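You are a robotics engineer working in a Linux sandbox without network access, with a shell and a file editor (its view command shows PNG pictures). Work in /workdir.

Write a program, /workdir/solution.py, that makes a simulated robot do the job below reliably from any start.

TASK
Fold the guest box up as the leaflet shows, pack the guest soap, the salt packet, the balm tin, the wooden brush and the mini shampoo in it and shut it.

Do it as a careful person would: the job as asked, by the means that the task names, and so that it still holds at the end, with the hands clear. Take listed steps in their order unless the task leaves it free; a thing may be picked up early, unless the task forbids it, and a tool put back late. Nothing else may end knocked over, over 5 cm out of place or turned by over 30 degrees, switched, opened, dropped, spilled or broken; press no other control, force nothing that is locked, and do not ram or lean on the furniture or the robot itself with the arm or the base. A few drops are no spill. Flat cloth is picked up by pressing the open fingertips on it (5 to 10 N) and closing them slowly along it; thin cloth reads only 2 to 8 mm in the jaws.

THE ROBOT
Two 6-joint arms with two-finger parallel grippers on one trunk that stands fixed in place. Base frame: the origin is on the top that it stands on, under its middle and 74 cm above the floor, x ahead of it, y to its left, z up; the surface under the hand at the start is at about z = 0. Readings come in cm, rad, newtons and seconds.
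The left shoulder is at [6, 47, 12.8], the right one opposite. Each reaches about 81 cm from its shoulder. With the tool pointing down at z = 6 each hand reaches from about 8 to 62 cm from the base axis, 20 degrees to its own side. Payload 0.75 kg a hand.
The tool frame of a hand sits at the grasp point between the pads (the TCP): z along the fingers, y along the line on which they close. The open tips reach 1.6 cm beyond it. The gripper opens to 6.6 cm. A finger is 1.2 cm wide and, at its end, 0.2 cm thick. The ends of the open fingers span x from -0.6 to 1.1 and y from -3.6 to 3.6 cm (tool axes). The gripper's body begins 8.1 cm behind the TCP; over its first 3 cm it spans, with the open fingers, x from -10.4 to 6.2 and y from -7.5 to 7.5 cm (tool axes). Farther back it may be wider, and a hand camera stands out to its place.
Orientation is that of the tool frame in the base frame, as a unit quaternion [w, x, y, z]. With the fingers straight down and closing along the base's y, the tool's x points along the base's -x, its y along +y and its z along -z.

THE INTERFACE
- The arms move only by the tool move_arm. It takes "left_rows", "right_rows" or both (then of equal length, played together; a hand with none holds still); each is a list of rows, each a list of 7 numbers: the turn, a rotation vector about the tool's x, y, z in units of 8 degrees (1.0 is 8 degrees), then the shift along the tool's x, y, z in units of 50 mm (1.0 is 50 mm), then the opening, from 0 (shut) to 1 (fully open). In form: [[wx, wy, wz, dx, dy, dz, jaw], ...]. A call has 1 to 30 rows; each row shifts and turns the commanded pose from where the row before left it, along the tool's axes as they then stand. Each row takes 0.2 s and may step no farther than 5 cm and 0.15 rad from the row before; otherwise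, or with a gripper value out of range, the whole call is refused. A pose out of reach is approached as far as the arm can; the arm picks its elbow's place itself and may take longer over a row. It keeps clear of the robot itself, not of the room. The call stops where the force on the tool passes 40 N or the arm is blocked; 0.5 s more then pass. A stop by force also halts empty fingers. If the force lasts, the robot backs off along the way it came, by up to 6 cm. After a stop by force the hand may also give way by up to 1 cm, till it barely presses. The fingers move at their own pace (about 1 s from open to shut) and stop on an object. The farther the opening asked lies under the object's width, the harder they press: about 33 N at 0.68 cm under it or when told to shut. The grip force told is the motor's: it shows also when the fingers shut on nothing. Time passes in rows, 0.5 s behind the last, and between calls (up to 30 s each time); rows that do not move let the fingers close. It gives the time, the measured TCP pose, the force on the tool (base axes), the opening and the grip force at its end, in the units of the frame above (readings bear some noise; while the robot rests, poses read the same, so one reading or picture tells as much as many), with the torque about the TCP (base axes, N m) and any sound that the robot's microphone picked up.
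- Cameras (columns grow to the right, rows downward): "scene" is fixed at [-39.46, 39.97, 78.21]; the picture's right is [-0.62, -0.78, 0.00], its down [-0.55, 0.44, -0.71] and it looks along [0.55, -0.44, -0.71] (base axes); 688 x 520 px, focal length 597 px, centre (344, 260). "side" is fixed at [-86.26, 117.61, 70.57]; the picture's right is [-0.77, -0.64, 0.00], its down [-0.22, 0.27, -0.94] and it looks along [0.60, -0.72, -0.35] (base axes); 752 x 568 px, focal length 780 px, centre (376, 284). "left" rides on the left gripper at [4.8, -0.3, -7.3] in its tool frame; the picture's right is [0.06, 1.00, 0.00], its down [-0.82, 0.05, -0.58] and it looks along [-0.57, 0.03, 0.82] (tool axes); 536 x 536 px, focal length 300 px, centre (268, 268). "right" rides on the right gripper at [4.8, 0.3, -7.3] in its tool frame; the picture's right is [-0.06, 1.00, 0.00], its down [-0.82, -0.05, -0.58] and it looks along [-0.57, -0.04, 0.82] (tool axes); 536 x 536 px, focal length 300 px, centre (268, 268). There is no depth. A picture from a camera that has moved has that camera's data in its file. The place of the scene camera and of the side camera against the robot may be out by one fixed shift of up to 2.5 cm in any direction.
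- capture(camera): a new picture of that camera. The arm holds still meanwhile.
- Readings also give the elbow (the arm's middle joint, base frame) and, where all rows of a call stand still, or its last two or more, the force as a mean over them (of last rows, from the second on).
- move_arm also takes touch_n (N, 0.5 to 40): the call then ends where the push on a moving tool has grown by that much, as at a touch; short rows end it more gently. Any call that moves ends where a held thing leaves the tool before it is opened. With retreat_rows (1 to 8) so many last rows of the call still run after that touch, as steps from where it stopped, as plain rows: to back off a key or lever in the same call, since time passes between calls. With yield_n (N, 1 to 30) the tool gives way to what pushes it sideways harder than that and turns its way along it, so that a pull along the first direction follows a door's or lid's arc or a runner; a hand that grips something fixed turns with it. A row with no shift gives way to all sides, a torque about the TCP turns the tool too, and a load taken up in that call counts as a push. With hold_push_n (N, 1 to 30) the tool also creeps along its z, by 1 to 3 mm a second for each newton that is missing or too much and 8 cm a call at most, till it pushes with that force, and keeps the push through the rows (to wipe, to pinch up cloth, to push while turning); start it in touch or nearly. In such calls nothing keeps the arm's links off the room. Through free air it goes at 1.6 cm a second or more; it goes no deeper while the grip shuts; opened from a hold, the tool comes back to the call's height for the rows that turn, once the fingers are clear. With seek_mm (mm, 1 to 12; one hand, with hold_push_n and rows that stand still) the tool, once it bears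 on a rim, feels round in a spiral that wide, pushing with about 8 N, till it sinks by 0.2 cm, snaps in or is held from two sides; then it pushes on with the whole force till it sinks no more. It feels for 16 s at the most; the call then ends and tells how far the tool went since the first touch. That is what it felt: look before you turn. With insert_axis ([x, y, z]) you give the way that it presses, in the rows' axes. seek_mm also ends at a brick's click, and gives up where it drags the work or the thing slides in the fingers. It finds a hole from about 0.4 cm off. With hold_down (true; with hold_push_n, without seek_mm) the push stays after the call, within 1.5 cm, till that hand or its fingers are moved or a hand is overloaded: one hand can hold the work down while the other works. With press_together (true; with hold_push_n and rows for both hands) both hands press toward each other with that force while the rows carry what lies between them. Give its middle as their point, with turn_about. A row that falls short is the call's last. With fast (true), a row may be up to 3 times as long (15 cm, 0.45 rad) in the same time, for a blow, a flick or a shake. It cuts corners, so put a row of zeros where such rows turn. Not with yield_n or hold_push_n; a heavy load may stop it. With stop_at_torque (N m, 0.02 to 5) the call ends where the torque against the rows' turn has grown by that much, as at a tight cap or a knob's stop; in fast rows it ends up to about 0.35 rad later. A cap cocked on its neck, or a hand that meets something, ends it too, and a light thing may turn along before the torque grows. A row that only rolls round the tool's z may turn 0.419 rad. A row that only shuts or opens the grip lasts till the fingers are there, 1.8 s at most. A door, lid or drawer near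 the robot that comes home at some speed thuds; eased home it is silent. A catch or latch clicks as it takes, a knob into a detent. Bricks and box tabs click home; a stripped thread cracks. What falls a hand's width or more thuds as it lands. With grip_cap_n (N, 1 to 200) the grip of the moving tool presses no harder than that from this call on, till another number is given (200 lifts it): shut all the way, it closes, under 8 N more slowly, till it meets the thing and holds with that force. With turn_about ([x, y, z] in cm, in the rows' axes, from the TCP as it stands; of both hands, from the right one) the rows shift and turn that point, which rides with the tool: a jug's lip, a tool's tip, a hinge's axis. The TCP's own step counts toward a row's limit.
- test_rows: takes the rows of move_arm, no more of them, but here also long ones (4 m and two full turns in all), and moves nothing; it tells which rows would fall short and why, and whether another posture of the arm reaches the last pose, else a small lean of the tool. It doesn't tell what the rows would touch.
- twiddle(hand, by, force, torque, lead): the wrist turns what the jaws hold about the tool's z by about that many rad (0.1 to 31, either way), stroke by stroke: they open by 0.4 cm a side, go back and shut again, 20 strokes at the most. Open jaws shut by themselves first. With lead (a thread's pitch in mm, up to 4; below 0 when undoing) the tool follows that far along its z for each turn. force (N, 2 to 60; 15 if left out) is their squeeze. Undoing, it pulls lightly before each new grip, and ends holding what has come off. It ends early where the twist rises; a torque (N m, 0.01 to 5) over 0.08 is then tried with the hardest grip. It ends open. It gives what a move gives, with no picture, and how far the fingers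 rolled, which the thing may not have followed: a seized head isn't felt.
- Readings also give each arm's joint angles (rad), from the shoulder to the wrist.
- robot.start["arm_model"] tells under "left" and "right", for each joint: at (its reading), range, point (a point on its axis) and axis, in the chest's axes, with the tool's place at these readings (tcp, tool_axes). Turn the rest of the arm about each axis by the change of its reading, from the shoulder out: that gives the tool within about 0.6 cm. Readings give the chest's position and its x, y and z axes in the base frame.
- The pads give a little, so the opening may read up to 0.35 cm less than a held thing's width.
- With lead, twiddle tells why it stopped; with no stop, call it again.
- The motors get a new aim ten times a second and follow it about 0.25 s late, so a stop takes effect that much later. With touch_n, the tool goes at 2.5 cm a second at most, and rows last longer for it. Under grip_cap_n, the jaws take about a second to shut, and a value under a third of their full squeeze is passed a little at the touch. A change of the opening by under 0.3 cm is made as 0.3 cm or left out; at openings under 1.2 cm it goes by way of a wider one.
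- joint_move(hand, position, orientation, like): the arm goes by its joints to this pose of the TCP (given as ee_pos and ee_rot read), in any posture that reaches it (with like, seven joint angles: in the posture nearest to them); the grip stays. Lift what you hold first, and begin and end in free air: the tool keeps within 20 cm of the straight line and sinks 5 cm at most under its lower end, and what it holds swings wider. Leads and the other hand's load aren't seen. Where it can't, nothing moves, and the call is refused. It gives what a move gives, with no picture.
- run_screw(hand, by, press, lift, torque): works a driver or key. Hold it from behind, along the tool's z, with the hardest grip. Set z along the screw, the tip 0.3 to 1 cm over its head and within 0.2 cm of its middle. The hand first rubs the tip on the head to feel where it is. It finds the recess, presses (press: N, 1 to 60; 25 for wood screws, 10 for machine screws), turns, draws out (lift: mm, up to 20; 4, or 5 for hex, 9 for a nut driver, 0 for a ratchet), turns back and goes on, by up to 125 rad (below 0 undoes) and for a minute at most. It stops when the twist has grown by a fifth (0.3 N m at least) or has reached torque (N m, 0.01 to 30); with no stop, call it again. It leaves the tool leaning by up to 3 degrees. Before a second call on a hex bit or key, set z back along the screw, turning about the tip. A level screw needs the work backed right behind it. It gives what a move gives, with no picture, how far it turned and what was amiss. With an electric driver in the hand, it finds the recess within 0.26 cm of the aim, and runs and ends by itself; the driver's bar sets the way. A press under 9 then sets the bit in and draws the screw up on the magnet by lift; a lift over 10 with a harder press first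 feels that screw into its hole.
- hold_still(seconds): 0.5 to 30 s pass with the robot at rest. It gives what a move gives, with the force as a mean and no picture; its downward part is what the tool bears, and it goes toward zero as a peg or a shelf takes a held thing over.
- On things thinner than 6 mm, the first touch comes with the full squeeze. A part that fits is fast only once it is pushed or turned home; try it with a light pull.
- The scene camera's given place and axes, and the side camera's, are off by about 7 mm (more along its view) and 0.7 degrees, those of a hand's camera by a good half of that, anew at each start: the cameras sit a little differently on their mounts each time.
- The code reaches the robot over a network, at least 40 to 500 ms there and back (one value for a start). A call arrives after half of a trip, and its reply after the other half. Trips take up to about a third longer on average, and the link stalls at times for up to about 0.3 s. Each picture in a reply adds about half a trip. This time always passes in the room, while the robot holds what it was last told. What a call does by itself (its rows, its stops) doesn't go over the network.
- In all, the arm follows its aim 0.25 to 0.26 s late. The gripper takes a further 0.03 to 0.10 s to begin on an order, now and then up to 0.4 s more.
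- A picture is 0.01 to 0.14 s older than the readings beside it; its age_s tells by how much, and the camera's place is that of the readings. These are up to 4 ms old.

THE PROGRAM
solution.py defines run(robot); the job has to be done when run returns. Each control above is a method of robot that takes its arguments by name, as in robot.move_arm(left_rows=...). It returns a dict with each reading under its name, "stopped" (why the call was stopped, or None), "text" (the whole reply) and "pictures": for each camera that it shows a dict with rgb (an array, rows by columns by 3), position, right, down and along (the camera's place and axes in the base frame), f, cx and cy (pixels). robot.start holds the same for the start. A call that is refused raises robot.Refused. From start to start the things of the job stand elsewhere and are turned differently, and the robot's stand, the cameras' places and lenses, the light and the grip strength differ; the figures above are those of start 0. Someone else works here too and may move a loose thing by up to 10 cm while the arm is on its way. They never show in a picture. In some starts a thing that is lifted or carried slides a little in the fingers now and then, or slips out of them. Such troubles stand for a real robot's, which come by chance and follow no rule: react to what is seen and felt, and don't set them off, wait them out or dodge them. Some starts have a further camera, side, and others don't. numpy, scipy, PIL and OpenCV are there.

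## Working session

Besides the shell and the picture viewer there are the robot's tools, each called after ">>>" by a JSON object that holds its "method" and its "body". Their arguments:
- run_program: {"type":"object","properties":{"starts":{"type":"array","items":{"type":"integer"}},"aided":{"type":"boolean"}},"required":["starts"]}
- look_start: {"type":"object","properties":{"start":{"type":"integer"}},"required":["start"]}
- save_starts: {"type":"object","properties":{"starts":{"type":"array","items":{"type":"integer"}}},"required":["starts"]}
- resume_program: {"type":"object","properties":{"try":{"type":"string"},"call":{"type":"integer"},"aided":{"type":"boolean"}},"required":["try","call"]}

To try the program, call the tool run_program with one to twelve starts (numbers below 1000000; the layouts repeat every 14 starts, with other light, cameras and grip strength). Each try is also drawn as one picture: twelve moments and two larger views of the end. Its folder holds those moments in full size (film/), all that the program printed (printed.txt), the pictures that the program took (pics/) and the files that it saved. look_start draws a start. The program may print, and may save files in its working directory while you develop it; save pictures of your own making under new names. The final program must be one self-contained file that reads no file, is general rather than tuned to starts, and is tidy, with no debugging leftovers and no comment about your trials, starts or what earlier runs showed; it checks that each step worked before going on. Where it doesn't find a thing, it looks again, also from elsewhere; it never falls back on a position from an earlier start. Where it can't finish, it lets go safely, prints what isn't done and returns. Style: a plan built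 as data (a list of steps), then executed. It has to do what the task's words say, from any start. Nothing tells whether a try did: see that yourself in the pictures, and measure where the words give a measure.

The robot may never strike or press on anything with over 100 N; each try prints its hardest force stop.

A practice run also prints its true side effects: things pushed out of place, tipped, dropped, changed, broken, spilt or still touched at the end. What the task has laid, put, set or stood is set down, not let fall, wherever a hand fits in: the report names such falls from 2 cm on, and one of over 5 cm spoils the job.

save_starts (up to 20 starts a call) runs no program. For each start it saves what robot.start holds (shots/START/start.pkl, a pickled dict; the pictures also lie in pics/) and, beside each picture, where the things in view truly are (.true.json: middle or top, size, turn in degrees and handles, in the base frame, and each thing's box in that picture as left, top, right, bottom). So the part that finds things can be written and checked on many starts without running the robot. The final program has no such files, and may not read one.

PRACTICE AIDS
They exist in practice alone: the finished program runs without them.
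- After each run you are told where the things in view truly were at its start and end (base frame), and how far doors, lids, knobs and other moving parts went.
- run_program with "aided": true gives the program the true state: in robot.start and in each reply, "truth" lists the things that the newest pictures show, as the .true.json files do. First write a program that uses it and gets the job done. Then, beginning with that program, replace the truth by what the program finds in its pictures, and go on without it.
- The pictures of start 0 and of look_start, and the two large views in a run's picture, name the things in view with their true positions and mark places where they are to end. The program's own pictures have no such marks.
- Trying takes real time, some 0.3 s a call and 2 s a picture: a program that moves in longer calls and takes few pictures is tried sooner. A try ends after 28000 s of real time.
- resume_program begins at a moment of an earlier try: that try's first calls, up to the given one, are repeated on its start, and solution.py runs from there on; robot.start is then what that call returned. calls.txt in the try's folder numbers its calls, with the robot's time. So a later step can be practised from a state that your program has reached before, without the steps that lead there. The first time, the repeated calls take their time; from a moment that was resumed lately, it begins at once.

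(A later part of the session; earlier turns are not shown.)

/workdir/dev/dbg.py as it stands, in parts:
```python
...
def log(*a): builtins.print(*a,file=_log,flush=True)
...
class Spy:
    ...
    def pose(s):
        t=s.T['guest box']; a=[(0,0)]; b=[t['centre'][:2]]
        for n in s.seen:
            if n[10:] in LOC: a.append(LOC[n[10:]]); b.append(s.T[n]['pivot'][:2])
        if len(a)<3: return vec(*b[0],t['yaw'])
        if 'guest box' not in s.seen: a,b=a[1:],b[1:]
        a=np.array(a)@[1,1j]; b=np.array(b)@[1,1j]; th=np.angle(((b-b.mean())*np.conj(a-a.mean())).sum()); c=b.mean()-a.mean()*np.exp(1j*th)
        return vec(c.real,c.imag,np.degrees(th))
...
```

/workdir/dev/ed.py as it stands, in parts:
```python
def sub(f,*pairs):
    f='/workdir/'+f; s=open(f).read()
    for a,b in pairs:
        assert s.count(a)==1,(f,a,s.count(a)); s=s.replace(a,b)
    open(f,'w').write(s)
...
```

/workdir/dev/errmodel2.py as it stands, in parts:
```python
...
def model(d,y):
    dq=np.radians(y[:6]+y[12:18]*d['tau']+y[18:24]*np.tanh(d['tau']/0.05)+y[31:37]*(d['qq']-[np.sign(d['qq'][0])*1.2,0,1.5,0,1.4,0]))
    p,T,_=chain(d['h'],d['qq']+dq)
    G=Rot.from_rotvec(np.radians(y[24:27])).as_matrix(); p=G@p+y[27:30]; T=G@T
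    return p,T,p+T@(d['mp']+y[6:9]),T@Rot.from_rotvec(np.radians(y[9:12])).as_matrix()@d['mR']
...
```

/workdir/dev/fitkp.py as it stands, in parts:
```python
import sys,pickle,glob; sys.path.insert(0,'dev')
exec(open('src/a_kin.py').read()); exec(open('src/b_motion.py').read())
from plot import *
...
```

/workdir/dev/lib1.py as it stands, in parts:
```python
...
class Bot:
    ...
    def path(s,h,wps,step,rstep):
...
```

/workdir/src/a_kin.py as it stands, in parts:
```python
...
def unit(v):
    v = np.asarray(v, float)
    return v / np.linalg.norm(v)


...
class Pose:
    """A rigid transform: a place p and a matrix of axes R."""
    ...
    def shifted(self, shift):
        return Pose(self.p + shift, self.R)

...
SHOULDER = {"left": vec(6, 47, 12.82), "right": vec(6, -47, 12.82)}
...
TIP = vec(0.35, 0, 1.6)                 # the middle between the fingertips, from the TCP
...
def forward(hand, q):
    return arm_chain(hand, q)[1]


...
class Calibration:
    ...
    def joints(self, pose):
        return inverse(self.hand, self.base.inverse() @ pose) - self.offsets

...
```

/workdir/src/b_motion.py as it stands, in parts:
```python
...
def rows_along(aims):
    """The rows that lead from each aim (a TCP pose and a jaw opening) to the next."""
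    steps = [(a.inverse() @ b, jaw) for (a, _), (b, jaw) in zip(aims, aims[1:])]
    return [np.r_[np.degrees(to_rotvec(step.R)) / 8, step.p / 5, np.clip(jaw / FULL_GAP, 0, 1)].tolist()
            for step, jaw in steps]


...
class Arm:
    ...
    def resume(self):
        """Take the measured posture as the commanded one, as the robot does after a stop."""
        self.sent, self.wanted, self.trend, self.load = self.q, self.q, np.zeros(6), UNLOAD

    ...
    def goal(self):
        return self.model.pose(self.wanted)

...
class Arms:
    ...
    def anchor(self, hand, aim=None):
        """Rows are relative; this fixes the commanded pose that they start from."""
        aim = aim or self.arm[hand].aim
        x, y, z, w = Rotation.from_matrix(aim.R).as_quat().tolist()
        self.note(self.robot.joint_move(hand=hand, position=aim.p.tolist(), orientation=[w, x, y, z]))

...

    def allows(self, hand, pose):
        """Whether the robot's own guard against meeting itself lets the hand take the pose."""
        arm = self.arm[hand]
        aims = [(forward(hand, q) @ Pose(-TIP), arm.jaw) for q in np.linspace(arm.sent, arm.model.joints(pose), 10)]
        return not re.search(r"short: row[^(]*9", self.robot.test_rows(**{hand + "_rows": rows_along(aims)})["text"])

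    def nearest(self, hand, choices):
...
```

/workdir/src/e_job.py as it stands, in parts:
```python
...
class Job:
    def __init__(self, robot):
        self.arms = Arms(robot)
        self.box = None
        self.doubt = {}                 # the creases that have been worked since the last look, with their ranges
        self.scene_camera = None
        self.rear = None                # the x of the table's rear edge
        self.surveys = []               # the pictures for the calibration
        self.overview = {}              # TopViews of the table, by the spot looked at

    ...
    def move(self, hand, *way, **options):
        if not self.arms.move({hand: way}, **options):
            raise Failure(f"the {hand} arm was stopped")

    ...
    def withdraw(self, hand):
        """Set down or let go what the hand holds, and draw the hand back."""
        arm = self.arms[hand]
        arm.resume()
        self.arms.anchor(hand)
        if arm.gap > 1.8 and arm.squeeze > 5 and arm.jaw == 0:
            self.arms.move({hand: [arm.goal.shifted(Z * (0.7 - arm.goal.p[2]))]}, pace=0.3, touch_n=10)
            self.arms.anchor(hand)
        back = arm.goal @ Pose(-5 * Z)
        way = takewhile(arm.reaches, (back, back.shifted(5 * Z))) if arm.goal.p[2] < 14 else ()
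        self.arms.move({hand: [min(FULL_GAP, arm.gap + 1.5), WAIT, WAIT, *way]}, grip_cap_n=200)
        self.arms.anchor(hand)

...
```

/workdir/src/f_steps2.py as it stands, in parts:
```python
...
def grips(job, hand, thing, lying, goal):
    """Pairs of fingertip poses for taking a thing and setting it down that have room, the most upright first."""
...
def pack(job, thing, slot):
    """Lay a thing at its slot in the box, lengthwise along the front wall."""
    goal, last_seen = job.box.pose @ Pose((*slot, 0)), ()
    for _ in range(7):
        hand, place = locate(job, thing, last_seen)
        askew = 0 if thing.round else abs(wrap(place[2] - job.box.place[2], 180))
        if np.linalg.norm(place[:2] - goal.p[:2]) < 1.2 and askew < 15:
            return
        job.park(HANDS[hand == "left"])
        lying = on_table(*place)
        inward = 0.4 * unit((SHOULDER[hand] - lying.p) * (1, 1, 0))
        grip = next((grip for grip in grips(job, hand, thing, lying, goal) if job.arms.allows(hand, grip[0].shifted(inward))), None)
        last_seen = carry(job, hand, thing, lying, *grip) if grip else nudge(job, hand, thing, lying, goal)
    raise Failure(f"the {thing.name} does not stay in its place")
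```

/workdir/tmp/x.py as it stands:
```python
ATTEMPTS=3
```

```bash
cd /workdir && cat src/f_steps3.py src/g_plan.py src/c_model.py; cat dev/mk dev/lg; cat dev/dbg.py; cat tmp/x.py
```

```text
# ---------------------------------------------------------------- shutting

def shut_lid(job):
    box, gap = job.box.pose, 6.5
    crease = Crease(job.box.crease("back", (-1, 0)), 1)
    steady = box @ Pose((3.0, -8.82, 3.2), axes(-Z * cos(40) - X * sin(40), X))

    def under(angle):
        tilt = min(157 - angle, 50)
        back = min(angle * 0.8 if angle < 50 else angle - 10, 90)
        tip = on_panel(5.33, back) + on_panel(17.44, angle, 0.15) - on_panel(2.2, max(angle, 90 - tilt))
        return crease.outer(tip, tilt, gap)

    def over(angle, out, down):
        slope = angle + np.degrees(np.arcsin((down + 0.2) / gap))
        return crease.inner(5.33 * Z + on_panel(17.29 + out, angle, -down), 180 - slope, gap)

    job.fly("right", crease.outer(vec(27.5, 0, 9), 20, gap), gap)
    job.fly("left", steady.shifted(7 * Z), 4.0)
    job.move("left", steady, 0.0, WAIT, WAIT)
    job.move("right", crease.outer(vec(27.5, 0, 2), 40, gap), crease.outer(vec(24.5, 0, -1), 50, gap), *map(under, range(0, 121, 5)))
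    touch = 0.15 + 2.3 / np.tan(np.radians(job.box.angles["flap"]))
    job.move("right", over(122, 3, 2.3), over(122, touch - 0.4, 2.3), pace=1.0)
    job.arms.rest(4)
    job.move("left", 3.0, WAIT, WAIT, steady @ Pose(-12 * Z))
    job.move("right", *(over(angle, touch - (156 - angle) / 80, 2.3) for angle in range(124, 157, 4)))
    along, back = -Z * cos(30) - X * sin(30), box.R @ Y
    stop = box @ Pose((-1, 10.6, 4.2), axes(along, Y))
    way = [box @ Pose(p, axes(along, Y)) for p in ((21, -4, 12), (17, 4, 10), (10, 6, 8.5), (6, 9.5, 7.5), (1, 11.6, 6))]
    job.move("left", 0.0, *way, stop.shifted(0.8 * back), stop, WAIT)
    for out, force in ((0.8, 0), (0.1, 3), (-0.5, 5)):
        job.arms.move({"right": [over(156, out + 0.3, 2.3), (over(156, out, 2.3), Load(force * back)), WAIT],
                       "left": [Load(-force * back)]})
    for angle in (162, 167, 171):
        job.move("right", over(angle - 2, -0.5, 2.3), over(angle, -0.5, 2.3), WAIT)
    job.arms.move({"right": [(over(171, 0.6, 2.2), UNLOAD), over(172, 0.8, 1.5), WAIT], "left": [UNLOAD]})
    job.move("left", stop.shifted(0.8 * back), *way[:0:-1])
    job.move("right", over(174, 0.7, 0.8), over(177, 0.7, 0.0), WAIT)
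    job.move("right", over(180, 0.7, -0.2), over(181, 0.7, -0.4), WAIT)
    job.move("right", over(182, 0.7, -0.6), WAIT)
    job.arms.rest(8)
    job.move("right", job.arms["right"].goal.shifted(12 * Z))
    job.park("left")
    job.assume({"back": 90, "lid": 90, "flap": 88})
    job.doubt["lid"] = 40, 95
    job.look()
    job.park("right")


# ---------------------------------------------------------------- the plan

# A step is a name and its actions. After a failure the step begins anew; an action whose work is done does nothing.
PLAN = [
    ("find the blank",
     [(clear_view,), (calibrate, {"right": SURVEY["right"][:5]})]),
    ("slide the blank to the table's edge",
     [(drag_blank,), (calibrate, {"right": SURVEY["right"][5:], "left": SURVEY["left"]})]),
    ("fold up the left wall",
     [(fold_rear_walls,)]),
    ("stand both side walls up",
     [(tow_by_side, FOR_EARS), (start_fold, "right wall"),
      (square_up, crease_to, "right wall", 85.5, 157), (square_up, crease_to, "left wall", 85.5, 157)]),
    ("fold the ears in",
     [(hold_flap,), (square_up, roll_ear, "right back ear", 87, 156), (square_up, roll_ear, "left back ear", 87, 156),
      (square_up, roll_ear, "left front ear", 84, 150), (square_up, roll_ear, "right front ear", 84, 150), (let_go,)]),
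    ("roll the front wall over the ears and lock it",
     [(tow_by_side, FOR_FRONT), (hold_base,), (raise_front,), (roll_over,), (lock_front,), (let_go,)]),
    ("fold the lid's right wing",
     [(tow_lid_out, FOR_WING), (start_fold, "right wing", 120, (0, 5)), (square_up, crease_to, "right wing", 88, 159, (0, -2))]),
    ("fold the lid's left wing and its flap",
     [(tow_lid_out, FOR_PACKING), (start_fold, "left wing", 120, (0, 5)), (square_up, crease_to, "left wing", 88, 159, (0, -2)),
      (start_fold, "flap", 135, (-4, 0))]),
    ("tow the box to where both hands reach in", [(tow_by_front, FOR_PACKING)]),
    ("pack the guest soap", [(pack, SOAP, (-4.0, -3.1))]),
    ("pack the salt packet", [(pack, SALT, (4.0, -3.8))]),
    ("pack the balm tin", [(pack, TIN, (-5.5, 2.6))]),
    ("pack the wooden brush", [(pack, BRUSH, (1.1, 5.8))]),
    ("pack the mini shampoo", [(pack, SHAMPOO, (2.8, 1.3))]),
    ("shut the lid", [(tow_by_front, FOR_LID), (shut_lid,)]),
]
ATTEMPTS = 5


def perform(job, name, actions):
    """Do a step; if it fails, recover and try it again. Returns whether it got done."""
    for attempt in range(ATTEMPTS):
        try:
            if attempt:
                job.recover()
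            for action, *arguments in actions:
                action(job, *arguments)
            return True
        except (Failure, job.arms.robot.Refused) as problem:
            print(f"{name}: {problem}")
    return False


def run(robot):
    job = Job(robot)
    for index, step in enumerate(PLAN):
        if not perform(job, *step):
            print("Not done:", "; ".join(name for name, _ in PLAN[index:]))
            for hand in HANDS:
                with suppress(Failure, robot.Refused):
                    job.withdraw(hand)
            return
# ---------------------------------------------------------------- the box

CARD = 0.3
WALL = 5.31                             # from the base's creases to the top of the walls


class Panel:
    """A panel of the flat blank. Its first and last corner lie on the crease that joins it to its parent."""

    def __init__(self, parent, corners, cut):
        self.parent, self.cut = parent, cut     # cut: the corners at which a cut edge begins
        self.corners = np.c_[corners, np.full(len(corners), CARD / 2)]
        middle = (self.corners[0] + self.corners[-1]) / 2
        across = unit(np.cross(self.corners[-1] - self.corners[0], Z))
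        outward = across * np.sign((self.corners.mean(0) - middle) @ across)
        self.crease = Pose(middle, turn(Z, heading(outward)))
        self.width = ((self.corners - middle) @ outward).max()


def blank_panels():
    def strip(parent, near, far, cut=(0, 2)):
        return Panel(parent, [near, far, far * vec(-1, 1), near * vec(-1, 1)], cut)

    panels = {"base": strip(None, (9.64, -9.15), (9.64, 9.15), ()),
              "front": strip("base", (9.64, -9.15), (9.64, -14.46)),
              "rim": strip("front", (9.37, -14.46), (9.37, -15.13)),
              "inner": strip("rim", (9.37, -15.13), (9.08, -20.25), (0, 1, 2)),
              "back": strip("base", (9.64, 9.15), (9.64, 14.48)),
              "lid": strip("back", (9.2, 14.48), (9.2, 31.77), ()),
              "flap": strip("lid", (8.68, 31.77), (7.53, 36.2), (0, 1, 2))}
    for side, mirror in (("right ", vec(1, 1)), ("left ", vec(-1, 1))):
        wall = [(9.64, -8.83), (14.95, -8.83), (14.95, 8.83), (9.64, 8.83)] * mirror
        ear = [(14.76, 8.83), (14.76, 12.8), (13.73, 14.83), (9.9, 14.83), (9.9, 8.83)] * mirror
        wing = [(9.2, 14.99), (10.42, 15.36), (11.81, 16.71), (12.86, 18.32), (13.68, 19.97), (13.68, 29.22),
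                (9.2, 31.03)] * mirror
        panels[side + "wall"] = Panel("base", wall, (1,))
        panels[side + "back ear"] = Panel(side + "wall", ear, (0, 1))
        panels[side + "front ear"] = Panel(side + "wall", ear * (1, -1), (0, 1))
        panels[side + "wing"] = Panel("lid", wing, range(6))
    return panels


PANELS = blank_panels()


class Box:
    """The state of the box: the base's place (x, y, yaw) and the angle of each crease."""

    def __init__(self, place, angles=None):
        self.place = vec(*place)
        self.pose = on_table(*place)
        self.angles = dict.fromkeys(PANELS, 0.0) | (angles or {})
        self.angles["rim"] = self.angles["inner"]       # the rim's two creases are taken to bend alike
        self.frames = {None: self.pose}

    def frame(self, name):
        """The transform that takes a panel from the flat blank to where it is now."""
        if name not in self.frames:
            panel, angle = PANELS[name], self.angles[name]
            parent = self.frame(panel.parent)
            self.frames[name] = parent @ hinged(panel.crease.p, -panel.crease.R[:, 1], angle) if angle else parent
        return self.frames[name]

    def crease(self, name, shift=(0, 0)):
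        """A frame on a panel's crease, shifted from its middle: x points out over the unfolded panel, z up."""
        return self.frame(PANELS[name].parent) @ PANELS[name].crease.shifted((*shift, 0))

    def patches(self, eye):
        """The polygons to be seen from a point, with their colour: 1 for printed faces, 0 for cut edges."""
        faces, edges = [], []
        for name, panel in PANELS.items():
            corners, normal = self.frame(name) @ panel.corners, self.frame(name).R[:, 2]
            skin = normal * np.copysign(CARD / 2, (eye - corners[0]) @ normal)
            faces.append((corners + skin, 1))
            if normal[2] < 0.8:
                both = np.vstack([corners + skin, corners[::-1] - skin])
                edges += [(both[[k, k + 1, -k - 2, -k - 1]], 0) for k in panel.cut if min(corners[k:k + 2, 2]) > 2]
        return faces + edges


#!/usr/bin/env python3
"""mk [run:step[:first] ...] [--last N] [--loud a,b] [-x file]"""
import sys,glob,pickle,base64,zlib,argparse,py_compile
p=argparse.ArgumentParser(); p.add_argument('runs',nargs='*'); p.add_argument('--last',type=int,default=99); p.add_argument('--loud',default=''); p.add_argument('-x')
a=p.parse_args()
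s=''.join(open(f).read() for f in sorted(glob.glob('/workdir/src/*.py')))+open('/workdir/dev/dbg.py').read()+f'LAST={a.last}; LOUD=[{a.loud}]\n'
for r in a.runs:
    run,step,*first=r.split(':'); step=int(step)
    b=pickle.load(open(f'/workdir/runs/{run}/states.pkl','rb'))[step]; n=pickle.loads(b)['n']
    t=[float(l.split()[1]) for l in open(f'/workdir/runs/{run}/calls.txt') if l.split()[0]==str(n)]
    s+=f'STATES.append(({t[0]},{int(first[0]) if first else step%100},{base64.b64encode(zlib.compress(b))!r}))\n'; print('resume',run,'call',n,t)
if a.x: s+=open(a.x).read()
open('/workdir/solution.py','w').write(s); py_compile.compile('/workdir/solution.py',doraise=True)
#!/bin/bash
# lg [n folders] [grep pattern]
cd /workdir; d=$(ls -d runs/*/ | sort -V | tail -${1:-1}); for x in $d; do echo $x; cut -c1-240 $x/log.txt | grep -E "${2:-.}"; done
import pickle, builtins, os, traceback, time, base64, zlib
np.set_printoptions(precision=2,suppress=True,linewidth=220)
_log=open('log.txt','w')
def log(*a): builtins.print(*a,file=_log,flush=True)
def print(*a): log('  >>',*a,f'#{SPY[0].n}',SPY[0].state()); builtins.print(*a)
SPY=[None]
def fm(v,n=1): return ' '.join(f'{x:.{n}f}' for x in v)
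LOC={'back wall':(0,9.15),'front wall':(0,-9.15),'right side':(9.64,0),'left side':(-9.64,0)}
TN={'right side':'right wall','left side':'left wall','front wall':'front','wall top':'rim','inner wall':'inner','back wall':'back','lid flap':'flap','right lid wing':'right wing','left lid wing':'left wing'}
AB={'right wall':'RS','left wall':'LS','front':'FW','rim':'WT','inner':'IW','back':'BW','lid':'L','flap':'LF','right wing':'RW','left wing':'LW','right back ear':'RBE','left back ear':'LBE','right front ear':'RFE','left front ear':'LFE'}
class Spy:
    def __init__(s,robot,n=0):
        s.r=robot; s.start=robot.start; s.Refused=robot.Refused; s.n=n; s.T={}; s.seen=set(); s.note(robot.start)
    def note(s,r,fresh=True):
        if fresh: s.seen=set()
        for t in r.get('truth') or []: s.T[t['name']]=t; s.seen.add(t['name'])
    def pose(s):
        t=s.T['guest box']; a=[(0,0)]; b=[t['centre'][:2]]
        for n in s.seen:
            if n[10:] in LOC: a.append(LOC[n[10:]]); b.append(s.T[n]['pivot'][:2])
        if len(a)<3: return vec(*b[0],t['yaw'])
        if 'guest box' not in s.seen: a,b=a[1:],b[1:]
        a=np.array(a)@[1,1j]; b=np.array(b)@[1,1j]; th=np.angle(((b-b.mean())*np.conj(a-a.mean())).sum()); c=b.mean()-a.mean()*np.exp(1j*th)
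        return vec(c.real,c.imag,np.degrees(th))
    def angles(s): return {TN.get(n[10:],n[10:]):s.T[n]['now'] for n in sorted(s.seen) if 'now' in s.T[n]}
    def state(s):
        if 'guest box' not in s.T: return ''
        t=s.T['guest box']; A=s.angles(); old=s.__dict__.setdefault('old',{})
        ch=[n for n in A if abs(A[n]-old.get(n,0))>1.2]; old.update({n:A[n] for n in ch})
        return (f"| {fm(s.pose())} "+(f"tilt {t['tilt']} " if t['tilt'] else '') if 'guest box' in s.seen else '| ')+' '.join(f"{AB[n]}={A[n]:.0f}" for n in ch)
    def __getattr__(s,name):
        def call(**kw):
            try: r=getattr(s.r,name)(**kw)
            except s.r.Refused as e: log('   REFUSED',name,str(e)[:200]); raise
            s.n+=1
            if name=='test_rows': return r
            s.note(r,name!='capture')
            if name!='capture':
                extra=[l for l in r['text'].split('\n') if not l.startswith(('time','left_','right_','chest','left joints','right joints','stops so far'))]
                if extra: log(f'   !! #{s.n}',[e[:170] for e in extra])
            return r
        return call
_move=Arms.move
VERBOSE=[]; FRAME=[Pose()]
def _logged(s,ways,*a,**k):
    ok=_move(s,ways,*a,**k); F=FRAME[0].inverse()
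    for i,h in enumerate(ways if VERBOSE or not ok else []):
        A=s[h]
        log(f"  #{s.robot.n} {h[0]} at",fm(F@A.pose.p),'err',fm(F.R@(A.pose.p-A.goal.p)),'F',fm(F.R@A.force,0),'gap',A.gap,round(s.reply[h+'_grasp_force']),s.robot.state() if i==0 else '')
    return ok
Arms.move=_logged
_picture=Job.picture
def _saved(job,name):
    v=_picture(job,name); spy=job.arms.robot
    cv2.imwrite(f'c{spy.n:03d}_{name}.png',v.rgb[...,::-1])
    META[spy.n]=dict(name=name,f=v.f,c=v.centre,p=v.camera.p,R=v.camera.R,q=getattr(v,'q',None),T={n:spy.T[n] for n in spy.seen},all=dict(spy.T),G=GAUGE[0],place=spy.pose() if 'guest box' in spy.T else None,angles=spy.angles(),box=job.box and (job.box.place,job.box.angles))
    return v
META={}; GAUGE=[vec(0,0,0)]
Job.picture=_saved
def flat(P): return vec(*P.p[:2],heading(P.R[:,0]))
def compare(job):
    spy=job.arms.robot
    if not job.box: return ''
    if 'guest box' not in spy.T: return 'est '+fm(job.box.place)+' '+' '.join(f'{AB[n]}={a:.0f}' for n,a in job.box.angles.items() if abs(a)>1 and not 86<a<93)
    A=spy.angles()
    return 'd '+fm(flat((on_table(*GAUGE[0])@on_table(*spy.pose())).inverse()@job.box.pose),2)+' '+' '.join(f'{AB[n]}{job.box.angles[n]-A[n]:+.0f}' for n in A if n!='rim' and abs(job.box.angles[n]-A[n])>2.5)+' '+spy.state()
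def plain(o):
    if isinstance(o,Pose): return ('Pose',o.p,o.R)
    if isinstance(o,Box): return ('Box',o.place,o.angles)
    if isinstance(o,dict): return {k:plain(v) for k,v in o.items()}
    return o
def rich(o):
    if isinstance(o,tuple) and len(o) and isinstance(o[0],str) and o[0] in ('Pose','Box'): return globals()[o[0]](*o[1:])
    if isinstance(o,dict): return {k:rich(v) for k,v in o.items()}
    return o
def dump(job):
    return dict(job=plain({k:v for k,v in job.__dict__.items() if k not in ('arms','surveys','overview')}),obst=job.arms.obstacles,G=GAUGE[0],n=job.arms.robot.n,T=job.arms.robot.T,
        arms={h:dict(values=A.model.values,sent=A.sent,wanted=A.wanted,trend=A.trend,jaw=A.jaw,load=None if A.load is UNLOAD else (A.load.force,A.load.point)) for h,A in job.arms.arm.items()})
def restore(job,d):
    job.__dict__.update(rich(d['job'])); job.arms.obstacles=d['obst']|{'robot':ROBOT_SHAPE}; GAUGE[0]=d['G']; spy=job.arms.robot; spy.n=d['n']
    if spy.T: spy.T=d['T']|spy.T
    for h,a in d['arms'].items():
        A=job.arms[h]; A.model=Calibration(h,a['values']); A.sent,A.wanted,A.trend,A.jaw=a['sent'],a['wanted'],a['trend'],a['jaw']; A.load=UNLOAD if a['load'] is None else Load(*a['load'])
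        job.arms.anchor(h)
def after(name,note):
    f=globals()[name]
    def g(job,*a,**k):
        r=f(job,*a,**k); log('   ',name,f'#{job.arms.robot.n}',note(job,r,*a)); return r
    globals()[name]=g
    for _,acts in PLAN: acts[:]=[tuple(g if e is f else e for e in s) for s in acts]
def thing_truth(job,th,frame=None):
    t=job.arms.robot.T.get(th.name)
    if not t: return ''
    e=flat((frame or job.box.pose).inverse()@on_table(*GAUGE[0])@on_table(*t['centre'][:2],t['yaw']))
    return f"true {fm(e[:2])} {wrap(e[2],180):.0f}"+(f" tilt {t['tilt']} z {t['centre'][2]}" if t['tilt'] else '')
after('prise',lambda job,r,*a:compare(job))
after('locate',lambda job,r,th,*a:f"{r[0]} {fm(r[1])} "+thing_truth(job,th,on_table(*r[1])))
after('carry',lambda job,r,h,th,lying,take,put:f"z {fm(take.R[2],2)} n{len(r)} "+thing_truth(job,th))
after('nudge',lambda job,r,h,th,*a:thing_truth(job,th,Pose()))
STATES=[]; STATE=None; FIRST=0; LAST=99; LOUD=()
class Enough(Exception): pass
_recover=Job.recover
def _rec(job): _recover(job); log('   recovered',f'#{job.arms.robot.n}',compare(job))
Job.recover=_rec
_run=run; _init=Job.__init__
def _init2(job,robot):
    _init(job,robot); JOB.append(job)
    if STATE: restore(job,pickle.loads(zlib.decompress(base64.b64decode(STATE))))
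Job.__init__=_init2; JOB=[]; FRAMES={}
def run(robot):
    global FIRST,STATE
    if STATES: _,FIRST,STATE=min(STATES,key=lambda e:abs(e[0]-robot.start['time']))
    spy=SPY[0]=Spy(robot); S={}; begun=[]
    def wrapped(k,action):
        def act(job,*a):
            if k<FIRST and not begun: return
            begun.append(k); S[k+100*(begun.count(k)-1)]=pickle.dumps(dump(job)); VERBOSE[:]=[1]*(k in LOUD); n=spy.n
            if k>LAST: raise Enough
            FRAME[0]=job.box.crease(FRAMES[k]) if k in FRAMES else job.box.pose if k in LOUD else Pose()
            action(job,*a)
            if action is calibrate and 'guest box' in spy.T: GAUGE[0]=flat(job.box.pose@on_table(*spy.pose()).inverse()); log('  gauge',fm(GAUGE[0],2),round(job.rear,1),[len(m[0]) for v,m in job.surveys[-1][1]])
            if spy.n>n: log(f"{k} #{spy.n} {action.__name__[:10]}",*[getattr(e,'name',e) for e in a if isinstance(e,(str,Thing))],compare(job))
        return act
    k=0
    for _,acts in PLAN:
        for i,(f,*a) in enumerate(acts): acts[i]=(wrapped(k,f),*a); k+=1
    try: _run(spy); S[99]=pickle.dumps(dump(JOB[0])); log('END',round(JOB[0].arms.reply['time']))
    except Enough: pass
    except Exception: log(traceback.format_exc())
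    pickle.dump(S,open('states.pkl','wb')); pickle.dump(META,open('meta.pkl','wb'))
ATTEMPTS=3
```

```bash
cd /workdir && cut -c1-260 runs/109_start26/log.txt | tail -32; grep -n "test_rows" runs/109_start26/calls.txt | head -5 | cut -c1-400; sed -n 340,362p runs/109_start26/calls.txt | cut -c1-300
```

```text
18 #261 roll_over d -0.04 -0.08 -0.15 FW-44 IW-94 | 15.1 -16.1 15.2 FW=90 IW=100 LFE=90 RS=89 WT=79
   !! #268 ['heard: click, click']
19 #276 lock_front d -0.10 0.13 0.18  | 15.1 -16.1 15.1 IW=91 WT=88
20 #278 let_go d -0.10 0.14 0.18  | 15.1 -16.1 15.1 
21 #285 tow_lid_ou d 0.01 0.02 0.24  | 10.8 -24.8 89.1 IW=92 WT=87
22 #293 start_fold right wing d -0.02 -0.07 -0.20  | 11.0 -24.6 89.7 LW=1 RW=69
23 #301 square_up right wing d 0.06 -0.07 0.50  | 11.1 -25.6 89.9 RW=91
24 #307 tow_lid_ou d -0.00 0.01 0.17 IW-3 | 11.0 -16.9 90.3 
25 #315 start_fold left wing d 0.10 -0.08 0.48  | 10.9 -16.9 90.1 LW=69
26 #323 square_up left wing d 0.01 -0.04 -0.07 LW-3 | 11.0 -16.2 89.2 LW=92
27 #331 start_fold flap d 0.02 -0.01 -0.17 LW-3 | 11.1 -16.6 89.1 LF=79 WT=86
28 #337 tow_by_fro d 0.02 0.05 0.00 IW-4 | 12.9 -15.0 90.1 IW=94 WT=85
    locate #347 right 16.5 -58.8 52.6 true -0.1 0.0 0
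     hover -0.5 0.0 0.1 0.91
   !! #353 ["right hand out of reach, approached as far as the arm can: row 2 (row 2: the arm would meet the robot's body; short by 0.5 cm and 0.0 rad)"]
  #353 r at 16.3 -58.8 4.8 err 0.0 0.0 0.0 F -0 0 2 gap 6.59 0 | 12.9 -15.0 90.0 
  >> pack the guest soap: the right arm was stopped #353 | 12.9 -15.0 90.0 
   recovered #364 d 0.05 0.05 -0.03 IW-4 | 12.9 -15.0 90.1 
    locate #366 right 16.5 -58.8 52.6 true -0.1 0.0 0
     hover -0.4 -0.0 0.2 0.91
   !! #371 ["right hand out of reach, approached as far as the arm can: row 1 (row 1: the arm would meet the robot's body; short by 0.5 cm and 0.0 rad)"]
  #371 r at 16.5 -58.7 5.0 err 0.0 0.0 0.0 F 2 0 2 gap 6.59 0 | 12.9 -15.0 90.0 
  >> pack the guest soap: the right arm was stopped #371 | 12.9 -15.0 90.0 
   recovered #382 d 0.00 0.03 -0.07 IW-4 | 12.9 -15.0 90.1 
    locate #384 right 16.5 -58.8 52.8 true -0.1 0.0 0
     hover -0.4 0.0 -0.1 0.91
   !! #389 ["right hand out of reach, approached as far as the arm can: row 2 (row 2: the arm would meet the robot's body; short by 0.4 cm and 0.0 rad)"]
  #389 r at 16.5 -58.8 4.7 err 0.0 0.0 0.0 F 0 1 2 gap 6.59 0 | 12.9 -15.0 90.0 
  >> pack the guest soap: the right arm was stopped #389 | 12.9 -15.0 90.0 
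  >> Not done: pack the guest soap; pack the salt packet; pack the balm tin; pack the wooden brush; pack the mini shampoo; shut the lid #389 | 12.9 -15.0 90.0 
   REFUSED joint_move it found no way there; nothing moved
END 1064
349:349 989.4 s test_rows
367:367 1022.1 s test_rows
385:385 1054.6 s test_rows
340 964.8 s move_arm
341 965.0 s capture
342 971.4 s move_arm
343 971.5 s capture
344 976.8 s move_arm
345 976.9 s capture
346 983.4 s move_arm
347 983.5 s capture
348 989.3 s move_arm
349 989.4 s test_rows
350 992.8 s move_arm
351 993.8 s move_arm
352 993.9 s capture
353 995.3 s move_arm
354 996.2 s joint_move
355 998.2 s move_arm
356 999.1 s joint_move
357 999.9 s joint_move
358 1001.1 s move_arm
359 1002.0 s joint_move
360 1006.2 s move_arm
361 1006.3 s capture
362 1010.7 s move_arm
```

```bash
cd /workdir && cat src/d_vision2.py; grep -rn "short" --include=log.txt --include=printed.txt runs | head -8 | cut -c1-420
```

```text
# ---------------------------------------------------------------- the things to pack

CELL = 0.1
TABLE_GRID = np.dstack(np.mgrid[-17:66:CELL, -72:68:CELL])


class TopView:
    """A view redrawn as a map of the plane in which the things' tops lie."""

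    def __init__(self, view, height=2.1):
        pixels = view.pixels(np.dstack([TABLE_GRID, np.full(TABLE_GRID.shape[:2], height)]))
        colour = cv2.remap(view.smooth, (pixels - 0.5).astype(np.float32), None, cv2.INTER_LINEAR)
        red, self.light, blue = cv2.split(np.log(colour + 12))
        self.red, self.blue = red - self.light, blue - self.light
        robot = cv2.erode((np.maximum(red, blue) < 4.3).astype(np.uint8), np.ones((9, 9)))
        self.shown = 1 - cv2.dilate(robot, np.ones((15, 15)))


# Each of these gives two maps: the first is high just inside a thing's outline, the second low just outside it.

def patch(mask):
    return [cv2.morphologyEx(mask, cv2.MORPH_CLOSE, np.ones((11, 11)))] * 2


def purple(top):
    return patch(ramp(top.blue, 0.1, 0.3) * ramp(top.red, 0, 0.2))


def green(top):
    return patch(ramp(top.red, -0.05, -0.2) * ramp(top.blue, 0, -0.15))


def yellow(top):
    return patch(ramp(top.red + top.blue, -0.45, -0.7) * ramp(top.red, -0.05, 0.05))


def white_in_pink(top):
    bluish = ramp(top.blue, -0.35, -0.2) * ramp(top.blue, 0.35, 0.2)
    white = bluish * ramp(abs(top.red), 0.3, 0.2) * ramp(top.light, 4.6, 4.9)
    return white, 1 - cv2.dilate(bluish * ramp(top.red, 0.14, 0.26), np.ones((5, 5)))


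def pale_wood(top):
    """The brush has the table's colour, but is lighter than the shade around it."""
    wood = (top.blue < -0.15) & (top.red > 0) & (top.red + top.blue > -0.6)
    return wood * top.light / 0.35, top.light / 0.35


class Thing:
    """A thing to pack: its top's size, how that shows, and how far inside and outside the outline to look."""

    def __init__(self, name, length, width, look, inside=-0.3, outside=1.4):
        self.name, self.length, self.width, self.look, self.round = name, length, width, look, length == width
        if self.round:
            normals = np.array([(cos(angle), sin(angle)) for angle in range(0, 360, 15)])
            points = normals * width / 2
        else:
            normals = np.repeat([(1, 0), (0, 1), (-1, 0), (0, -1)], 6, axis=0)
            along = normals[:, ::-1] * np.tile(np.linspace(-0.75, 0.75, 6), 4)[:, None]
            points = (normals + along) * (length / 2, width / 2)
        self.inside, self.outside = points + inside * normals, points + outside * normals

    def match(self, maps, cells, yaw):
        """For each cell of the maps, how well (up to 1) all four sides of the outline show around it."""
        inside, outside = (cells[:, None] + np.round(points @ turn(Z, -yaw)[:2, :2] / CELL).astype(int)
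                           @ (TABLE_GRID.shape[1], 1) for points in (self.inside, self.outside))
        weights = [shown.take(inside) for _, _, shown in maps]
        contrast = sum(np.clip(high.take(inside) - low.take(outside), -1, 1) * weight
                       for (high, low, _), weight in zip(maps, weights))
        sides = (contrast / (0.1 + sum(weights))).reshape(-1, 4, 6).mean(2)
        return (sides.mean(1) + sides.min(1)) / 2

    def find(self, tops, around=(0, 0), reach=99, apart_from=()):
        """The place (x, y, yaw) within reach of a point that looks most like the thing, and how much it does."""
        maps = [(*self.look(top), top.shown) for top in tops]
        yaws = np.arange(0, 180, 6)
        for stride, tie in ((3, 0), (1, 0.04)):
            grid = TABLE_GRID[::stride, ::stride]
            near = np.all((abs(grid - around) < reach) & (grid > TABLE[0, :2]) & (grid < TABLE[2, :2]), axis=2)
            for spot in apart_from:
                near &= np.linalg.norm(grid - spot, axis=2) > 5
            cells = stride * np.argwhere(near) @ (TABLE_GRID.shape[1], 1)
            scores = np.array([self.match(maps, cells, yaw) for yaw in yaws])
            turns, places = np.argwhere(scores >= scores.max() - tie)[:None if tie else 1].T
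            around, yaw = TABLE_GRID.reshape(-1, 2)[cells[places]].mean(0), yaws[turns].mean()
            reach, yaws = 1, yaw + np.arange(-15, 16)
        return vec(*around, yaw), scores.max()


SOAP = Thing("guest soap", 7.5, 5.0, purple)
SALT = Thing("salt packet", 6.0, 4.2, green)
TIN = Thing("balm tin", 5.0, 5.0, white_in_pink, -1.0, -0.2)
BRUSH = Thing("wooden brush", 8.2, 3.0, pale_wood, -0.3, 0.2)
SHAMPOO = Thing("mini shampoo", 6.8, 3.4, yellow)


runs/081_start0/log.txt:15:   !! ["left hand out of reach, approached as far as the arm can: row 1 (row 1: the arm would meet the robot's body; short by 1.1 cm and 0.0 rad)"]
runs/065_start0/log.txt:3:   !! ["left hand out of reach, approached as far as the arm can: row 14 (row 14: the arm would meet the robot's body; short by 2.0 cm and 0.0 rad)"]
runs/027_start0/log.txt:51:   !! ["right hand out of reach, approached as far as the arm can: row 9 (row 9: the arm would meet the robot's body; short by 0.3 cm and 0.07 rad)"]
runs/004_start11/printed.txt:4:   !! ['left hand out of reach, approached as far as the arm can: row 1 (row 1: the arm is stretched; short by 2.6 cm and 0.0 rad)']
runs/004_start11/printed.txt:16:   !! ['right hand out of reach, approached as far as the arm can: row 2 (row 2: the arm would meet the other arm; short by 1.2 cm and 0.14 rad)', 'stops so far: 3, the hardest at 51 N']
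runs/004_start11/printed.txt:19:   !! ['right hand out of reach, approached as far as the arm can: row 1 (row 1: the arm would meet the other arm; short by 1.4 cm and 0.122 rad)', 'stops so far: 3, the hardest at 51 N']
runs/004_start11/printed.txt:22:   !! ['right hand out of reach, approached as far as the arm can: row 1 (row 1: the arm would meet the other arm; short by 0.6 cm and 0.14 rad)', 'stops so far: 3, the hardest at 51 N']
runs/004_start11/printed.txt:37:   !! ['right hand out of reach, approached as far as the arm can: row 13 (row 13: the arm would meet the other arm; short by 0.2 cm and 0.07 rad)', 'the right wrist leant on something, up to 6 N', 'stops so far: 5, the hardest at 51 N']
```

```bash
cd /workdir && cat dev/ed.py && python3 - <<'E'
import sys; sys.path.insert(0,'dev')
from ed import *
sub('src/b_motion.py','''    def allows(self, hand, pose):
        """Whether the robot's own guard against meeting itself lets the hand take the pose."""
        arm = self.arm[hand]
        aims = [(forward(hand, q) @ Pose(-TIP), arm.jaw) for q in np.linspace(arm.sent, arm.model.joints(pose), 10)]
        return not re.search(r"short: row[^(]*9", self.robot.test_rows(**{hand + "_rows": rows_along(aims)})["text"])
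''','''    def allows(self, hand, poses):
        """Whether the robot's own guard against meeting itself lets the hand take the poses (rows 10 and on)."""
        arm = self.arm[hand]
        postures = [arm.model.joints(pose) for pose in poses]
        aims = [(forward(hand, q) @ Pose(-TIP), arm.jaw) for q in (*np.linspace(arm.sent, postures[0], 10), *postures)]
        return not re.search(r"short: row[^(]*\\d\\d", self.robot.test_rows(**{hand + "_rows": rows_along(aims)})["text"])
''')
sub('src/e_job.py','''        arm.resume()
        self.arms.anchor(hand)
        if arm.gap > 1.8 and arm.squeeze > 5 and arm.jaw == 0:
            self.arms.move({hand: [arm.goal.shifted(Z * (0.7 - arm.goal.p[2]))]}, pace=0.3, touch_n=10)
            self.arms.anchor(hand)
''','''        arm.resume()
        if arm.gap > 1.8 and arm.squeeze > 5 and arm.jaw == 0:
            self.arms.move({hand: [arm.goal.shifted(Z * (0.7 - arm.goal.p[2]))]}, pace=0.3, touch_n=10)
''')
sub('src/f_steps2.py','''        inward = 0.4 * unit((SHOULDER[hand] - lying.p) * (1, 1, 0))
        grip = next((grip for grip in grips(job, hand, thing, lying, goal) if job.arms.allows(hand, grip[0].shifted(inward))), None)
''','''        inward = (0.4 + job.attempt) * unit((SHOULDER[hand] - lying.p) * (1, 1, 0))
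        grip = next(((take, put) for take, put in grips(job, hand, thing, lying, goal)
                     if job.arms.allows(hand, [take.shifted(inward + z * Z) for z in range(9, -1, -1)])), None)
''')
sub('src/e_job.py','''        self.overview = {}  ''','''        self.attempt = 0                # how often the present step has failed
        self.overview = {}  ''')
sub('src/g_plan.py','''    for attempt in range(ATTEMPTS):
        try:
            if attempt:
''','''    for attempt in range(ATTEMPTS):
        job.attempt = attempt
        try:
            if attempt:
''')
sub('dev/dbg.py',"            if name=='test_rows': return r\n","            if name=='test_rows':\n                if 'short' in r['text']: log('     test',r['text'][:230].replace('\\n',' | '))\n                return r\n")
E
echo "" > tmp/x.py; dev/mk 109_start26:29
```

```text
def sub(f,*pairs):
    f='/workdir/'+f; s=open(f).read()
    for a,b in pairs:
        assert s.count(a)==1,(f,a,s.count(a)); s=s.replace(a,b)
    open(f,'w').write(s)
def cut(f,a,b,new):
    f='/workdir/'+f; s=open(f).read(); i=s.index(a); j=s.index(b,i) if b else len(s); open(f,'w').write(s[:i]+new+s[j:])
resume 109_start26 call 337 [953.0]Traceback (most recent call last):
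  File "<stdin>", line 3, in <module>
  File "/workdir/dev/ed.py", line 3, in sub
    for a,b in pairs:
        ^^^
ValueError: too many values to unpack (expected 2)
```

```bash
cd /workdir && cat >> dev/ed.py <<'E'
def rep(f,a,b): sub(f,(a,b))
E
python3 - <<'E'
import sys; sys.path.insert(0,'dev')
from ed import *
rep('src/b_motion.py','''    def allows(self, hand, pose):
        """Whether the robot's own guard against meeting itself lets the hand take the pose."""
        arm = self.arm[hand]
        aims = [(forward(hand, q) @ Pose(-TIP), arm.jaw) for q in np.linspace(arm.sent, arm.model.joints(pose), 10)]
        return not re.search(r"short: row[^(]*9", self.robot.test_rows(**{hand + "_rows": rows_along(aims)})["text"])
''','''    def allows(self, hand, poses):
        """Whether the robot's own guard against meeting itself lets the hand take the poses (rows 10 and on)."""
        arm = self.arm[hand]
        postures = [arm.model.joints(pose) for pose in poses]
        aims = [(forward(hand, q) @ Pose(-TIP), arm.jaw) for q in (*np.linspace(arm.sent, postures[0], 10), *postures)]
        return not re.search(r"short: row[^(]*\\d\\d", self.robot.test_rows(**{hand + "_rows": rows_along(aims)})["text"])
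''')
rep('src/e_job.py','''        arm.resume()
        self.arms.anchor(hand)
        if arm.gap > 1.8 and arm.squeeze > 5 and arm.jaw == 0:
            self.arms.move({hand: [arm.goal.shifted(Z * (0.7 - arm.goal.p[2]))]}, pace=0.3, touch_n=10)
            self.arms.anchor(hand)
''','''        arm.resume()
        if arm.gap > 1.8 and arm.squeeze > 5 and arm.jaw == 0:
            self.arms.move({hand: [arm.goal.shifted(Z * (0.7 - arm.goal.p[2]))]}, pace=0.3, touch_n=10)
''')
rep('src/f_steps2.py','''        inward = 0.4 * unit((SHOULDER[hand] - lying.p) * (1, 1, 0))
        grip = next((grip for grip in grips(job, hand, thing, lying, goal) if job.arms.allows(hand, grip[0].shifted(inward))), None)
''','''        inward = (0.4 + job.attempt) * unit((SHOULDER[hand] - lying.p) * (1, 1, 0))
        grip = next(((take, put) for take, put in grips(job, hand, thing, lying, goal)
                     if job.arms.allows(hand, [take.shifted(inward + z * Z) for z in range(9, -1, -1)])), None)
''')
rep('src/e_job.py','''        self.overview = {}  ''','''        self.attempt = 0                # how often the present step has failed
        self.overview = {}  ''')
rep('src/g_plan.py','''    for attempt in range(ATTEMPTS):
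        try:
            if attempt:
''','''    for attempt in range(ATTEMPTS):
        job.attempt = attempt
        try:
            if attempt:
''')
rep('dev/dbg.py',"            if name=='test_rows': return r\n","            if name=='test_rows':\n                if 'short' in r['text']: log('     test',r['text'][:230].replace('\\n',' | '))\n                return r\n")
E
echo "" > tmp/x.py; dev/mk 109_start26:29
```

```text
resume 109_start26 call 337 [953.0]
```

>>> {"method": "resume_program", "body": {"try": "109_start26", "call": 337, "aided": true}}

```text
start 26: the program ran to its end; ended at 1335 s after 162 calls; force stops 4, the hardest at 57 N; side effects: gb soap was dropped, not set down; guest soap was let fall 6 cm into its place; picture: runs/110_start26/film.png
truly, at the start (base frame, cm): guest box middle [4.4, -18.3, 0.2], turned 7.0 degrees; guest soap middle [16.9, -59.0, 1.1], turned 53.0 degrees; guest box inside top [4.4, -18.1, 0.3], turned 7.0 degrees; salt packet middle [52.0, 22.9, 1.1], turned -16.0 degrees; balm tin middle [31.6, -42.5, 1.0], turned -71.0 degrees; wooden brush middle [8.0, 21.6, 1.1], turned -8.0 degrees; mini shampoo middle [20.2, 26.7, 1.1], turned -1.0 degrees; pocket tissue pack middle [49.0, 37.0, 5.3], turned -98.0 degrees; bath salts jar middle [50.0, -54.0, 5.5], turned -90.0 degrees; bubble bath bottle middle [51.0, -64.0, 11.5], turned -104.0 degrees; guest box right front ear middle [18.0, -28.4, 0.2], turned to -0.0 degrees (shut 90.0, open 0.0); guest box inner wall middle [6.6, -35.9, 0.2], turned to -0.0 degrees (shut 90.0, open 0.0); guest box wall top middle [6.2, -33.0, 0.2], turned to -0.0 degrees (shut 90.0, open 0.0); guest box front wall middle [5.8, -30.0, 0.2], turned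 to -0.0 degrees (shut 90.0, open 0.0); colour catcher box middle [51.0, 83.0, 7.5], turned -100.0 degrees; guest box right side middle [16.6, -16.8, 0.2], turned to 0.0 degrees (shut 90.0, open 0.0)
truly, at the end (base frame, cm): guest box middle [15.4, -18.5, 0.2], turned 91.0 degrees; guest soap middle [17.6, -22.2, 1.4], turned -89.0 degrees; salt packet middle [19.0, -14.4, 1.4], turned -86.0 degrees; balm tin middle [12.3, -23.9, 1.3], turned 0.0 degrees; wooden brush middle [8.5, -18.1, 1.4], turned -85.0 degrees; mini shampoo middle [13.1, -16.9, 1.4], turned -89.0 degrees; guest box left lid wing middle [15.2, -27.7, 3.7], turned to 92.1 degrees (shut 90.0, open 0.0); guest box lid middle [14.6, -18.5, 5.8], turned to 90.2 degrees (shut 90.0, open 0.0); guest box left side middle [15.5, -28.2, 2.8], turned to 89.4 degrees (shut 90.0, open 0.0); guest box wall top middle [24.2, -18.4, 5.5], turned to 83.1 degrees (shut 90.0, open 0.0); guest box left front ear middle [24.3, -25.2, 2.8], turned to 89.6 degrees (shut 90.0, open 0.0); guest box lid flap middle [23.4, -18.4, 4.0], turned to 89.1 degrees (shut 90.0, open 0.0); guest box left back ear middle [6.6, -25.4, 2.8], turned to 89.4 degrees (shut 90.0, open 0.0); guest box inner wall middle [23.8, -18.4, 2.9], turned to 96.1 degrees (shut 90.0, open 0.0); guest box front wall middle [24.5, -18.4, 2.8], turned to 89.5 degrees (shut 90.0, open 0.0); guest box back wall middle [6.1, -18.7, 2.8], turned to 87.5 degrees (shut 90.0, open 0.0)
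truly, parts that move: guest box right front ear turns from 90 (shut) to 0 (open) degrees: -0 at the start, -23.1 to 150.9 on the way, 89.6 at the end; guest box inner wall turns from 90 (shut) to 0 (open) degrees: -0 at the start, -0.1 to 111.6 on the way, 96.1 at the end; guest box wall top turns from 90 (shut) to 0 (open) degrees: -0 at the start, -0.1 to 88.4 on the way, 83.1 at the end; guest box front wall turns from 90 (shut) to 0 (open) degrees: -0 at the start, -0.1 to 90.8 on the way, 89.5 at the end; guest box right side turns from 90 (shut) to 0 (open) degrees: 0 at the start, 0 to 146.3 on the way, 89.3 at the end; guest box left side turns from 90 (shut) to 0 (open) degrees: 76.5 at the start, 76.4 to 149.7 on the way, 89.4 at the end; guest box back wall turns from 90 (shut) to 0 (open) degrees: 0.1 at the start, -2.1 to 90.5 on the way, 87.5 at the end; guest box right back ear turns from 90 (shut) to 0 (open) degrees: 0.2 at the start, -23.3 to 152.9 on the way, 89.5 at the end
pack the salt packet: the left arm was stopped
pack the salt packet: the left arm was stopped
```

```bash
cd /workdir; dev/lg 1 | head -70
```

```text
runs/110_start26/
    locate #349 right 16.5 -58.7 52.6 true -0.1 -0.0 0
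     test right hand would fall short: row 14, 15, 16, 17, 18, 19 (row 14: the arm would meet the robot's body; short by 0.5 cm and 0.0 rad; no clear posture reaches the last pose from here; it does with the tool turned by [0.157, 0.175, 0.
     test right hand would fall short: row 17, 18, 19 (row 17: the arm would meet the robot's body; short by 0.8 cm and 0.0 rad; no clear posture reaches the last pose from here; it does with the tool turned by [-0.017, 0.244, 0.07] rad abo
     test right hand would fall short: row 18, 19 (row 18: the arm would meet the robot's body; short by 1.1 cm and 0.0 rad; no clear posture reaches the last pose from here; it does with the tool turned by [0.175, 0.175, 0.052] rad about t
     test right hand would fall short: row 18, 19 (row 18: the arm would meet the robot's body; short by 0.5 cm and 0.0 rad; no clear posture reaches the last pose from here; it does with the tool turned by [-0.017, 0.244, 0.105] rad about 
     hover 0.2 -0.1 0.5 0.91
   !! #364 ['stopped in row 3 (right hand): the held thing left the tool; the commanded pose is now the measured one']
   !! #366 ['stopped in row 6 (right hand): the force on the tool passed its limit at 54 N (the readings are from after the stop); the commanded pose is now the measured one']
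  #366 r at 15.4 -18.7 2.4 err 0.0 0.0 0.0 F 0 -0 5 gap 0.0 17 | 12.9 -15.0 90.0 FW=90 IW=94 LBE=90 LFE=90 LS=89 RBE=90 RS=89 WT=85
    carry #368 z 0.00 -0.31 -0.95 n1 true -3.8 -2.2 -0
    locate #370 right 14.4 -18.4 90.2 true -0.2 -0.2 -0
29 #370 pack guest soap d 0.01 0.04 0.05 IW-4 | 12.9 -15.0 90.0 
    locate #373 left 51.0 23.0 -14.0 true 0.4 0.2 -2
   !! #376 ['stopped in row 21 (left hand): the force on the tool passed its limit at 53 N (the readings are from after the stop); the commanded pose is now the measured one']
  #376 l at 50.7 23.9 8.8 err 0.0 0.0 0.0 F -0 0 0 gap 6.59 0 | 12.9 -15.0 90.1 
  >> pack the salt packet: the left arm was stopped #376 | 12.9 -15.0 90.1 
   recovered #385 d 0.02 0.04 0.09 IW-4 | 12.9 -15.0 90.0 
    locate #388 left 51.0 23.0 164.3 true -0.5 -0.2 -0
   !! #391 ['stopped in row 22 (left hand): the force on the tool passed its limit at 57 N (the readings are from after the stop); the commanded pose is now the measured one']
  #391 l at 50.8 23.6 9.1 err 0.0 0.0 0.0 F 1 -1 1 gap 6.59 0 | 12.9 -15.0 90.1 
  >> pack the salt packet: the left arm was stopped #391 | 12.9 -15.0 90.1 
   recovered #400 d 0.05 0.03 -0.04 IW-4 | 12.9 -15.0 90.0 
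    locate #403 left 51.0 23.0 161.0 true -0.5 -0.3 3
     hover 0.5 -0.0 15.8 0.47
    carry #415 z -0.26 0.00 -0.97 n1 true 4.0 -4.0 2
    locate #418 right 16.2 -10.8 93.0 true -0.1 -0.3 -1
30 #418 pack salt packet d -0.05 0.25 0.57 IW-4 | 13.1 -14.9 89.4 
    locate #420 right 31.0 -42.3 -0.0 true 0.1 -0.0 -71
     hover 0.1 0.1 0.1 0.91
   !! #429 ['stopped in row 5 (right hand): the force on the tool passed its limit at 56 N (the readings are from after the stop); the commanded pose is now the measured one']
  #429 r at 9.7 -20.2 2.4 err 0.0 0.0 0.0 F -1 -0 5 gap 4.86 34 | 13.1 -14.9 89.4 
    carry #431 z 0.00 0.00 -1.00 n1 true -5.2 2.6 89
    locate #433 right 9.7 -20.2 29.8 true 0.2 0.1 -31
31 #433 pack balm tin d -0.05 0.53 0.57 IW-4 | 13.4 -14.9 89.4 
    locate #435 left 6.9 22.3 -0.2 true 0.3 0.2 0
     hover -0.1 0.1 0.2 0.71
    carry #446 z -0.26 0.00 -0.97 n1 true 0.8 6.0 0
    locate #449 right 6.3 -14.1 90.1 true 0.1 -0.1 -0
32 #449 pack wooden brush d -0.05 0.53 0.57 IW-4 | 13.4 -14.9 89.4 RFE=90
    locate #451 left 18.6 26.8 -0.7 true 1.0 0.0 -0
     hover -0.4 0.0 0.1 0.91
    carry #462 z -0.26 0.00 -0.97 n1 true 1.7 1.7 0
    locate #465 right 10.6 -12.3 87.9 true -0.8 -0.1 2
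33 #465 pack mini shampoo d -0.05 0.55 0.57 IW-4 | 13.4 -14.9 89.4 
34 #471 tow_by_fro d 0.04 0.03 0.03 IW-5 | 15.0 -18.6 89.1 
35 #499 shut_lid d -0.00 0.09 -0.32 IW-6 | 15.4 -18.5 90.9 BW=88 IW=96 LW=92 L=90 LF=89 WT=83
END 1335
```

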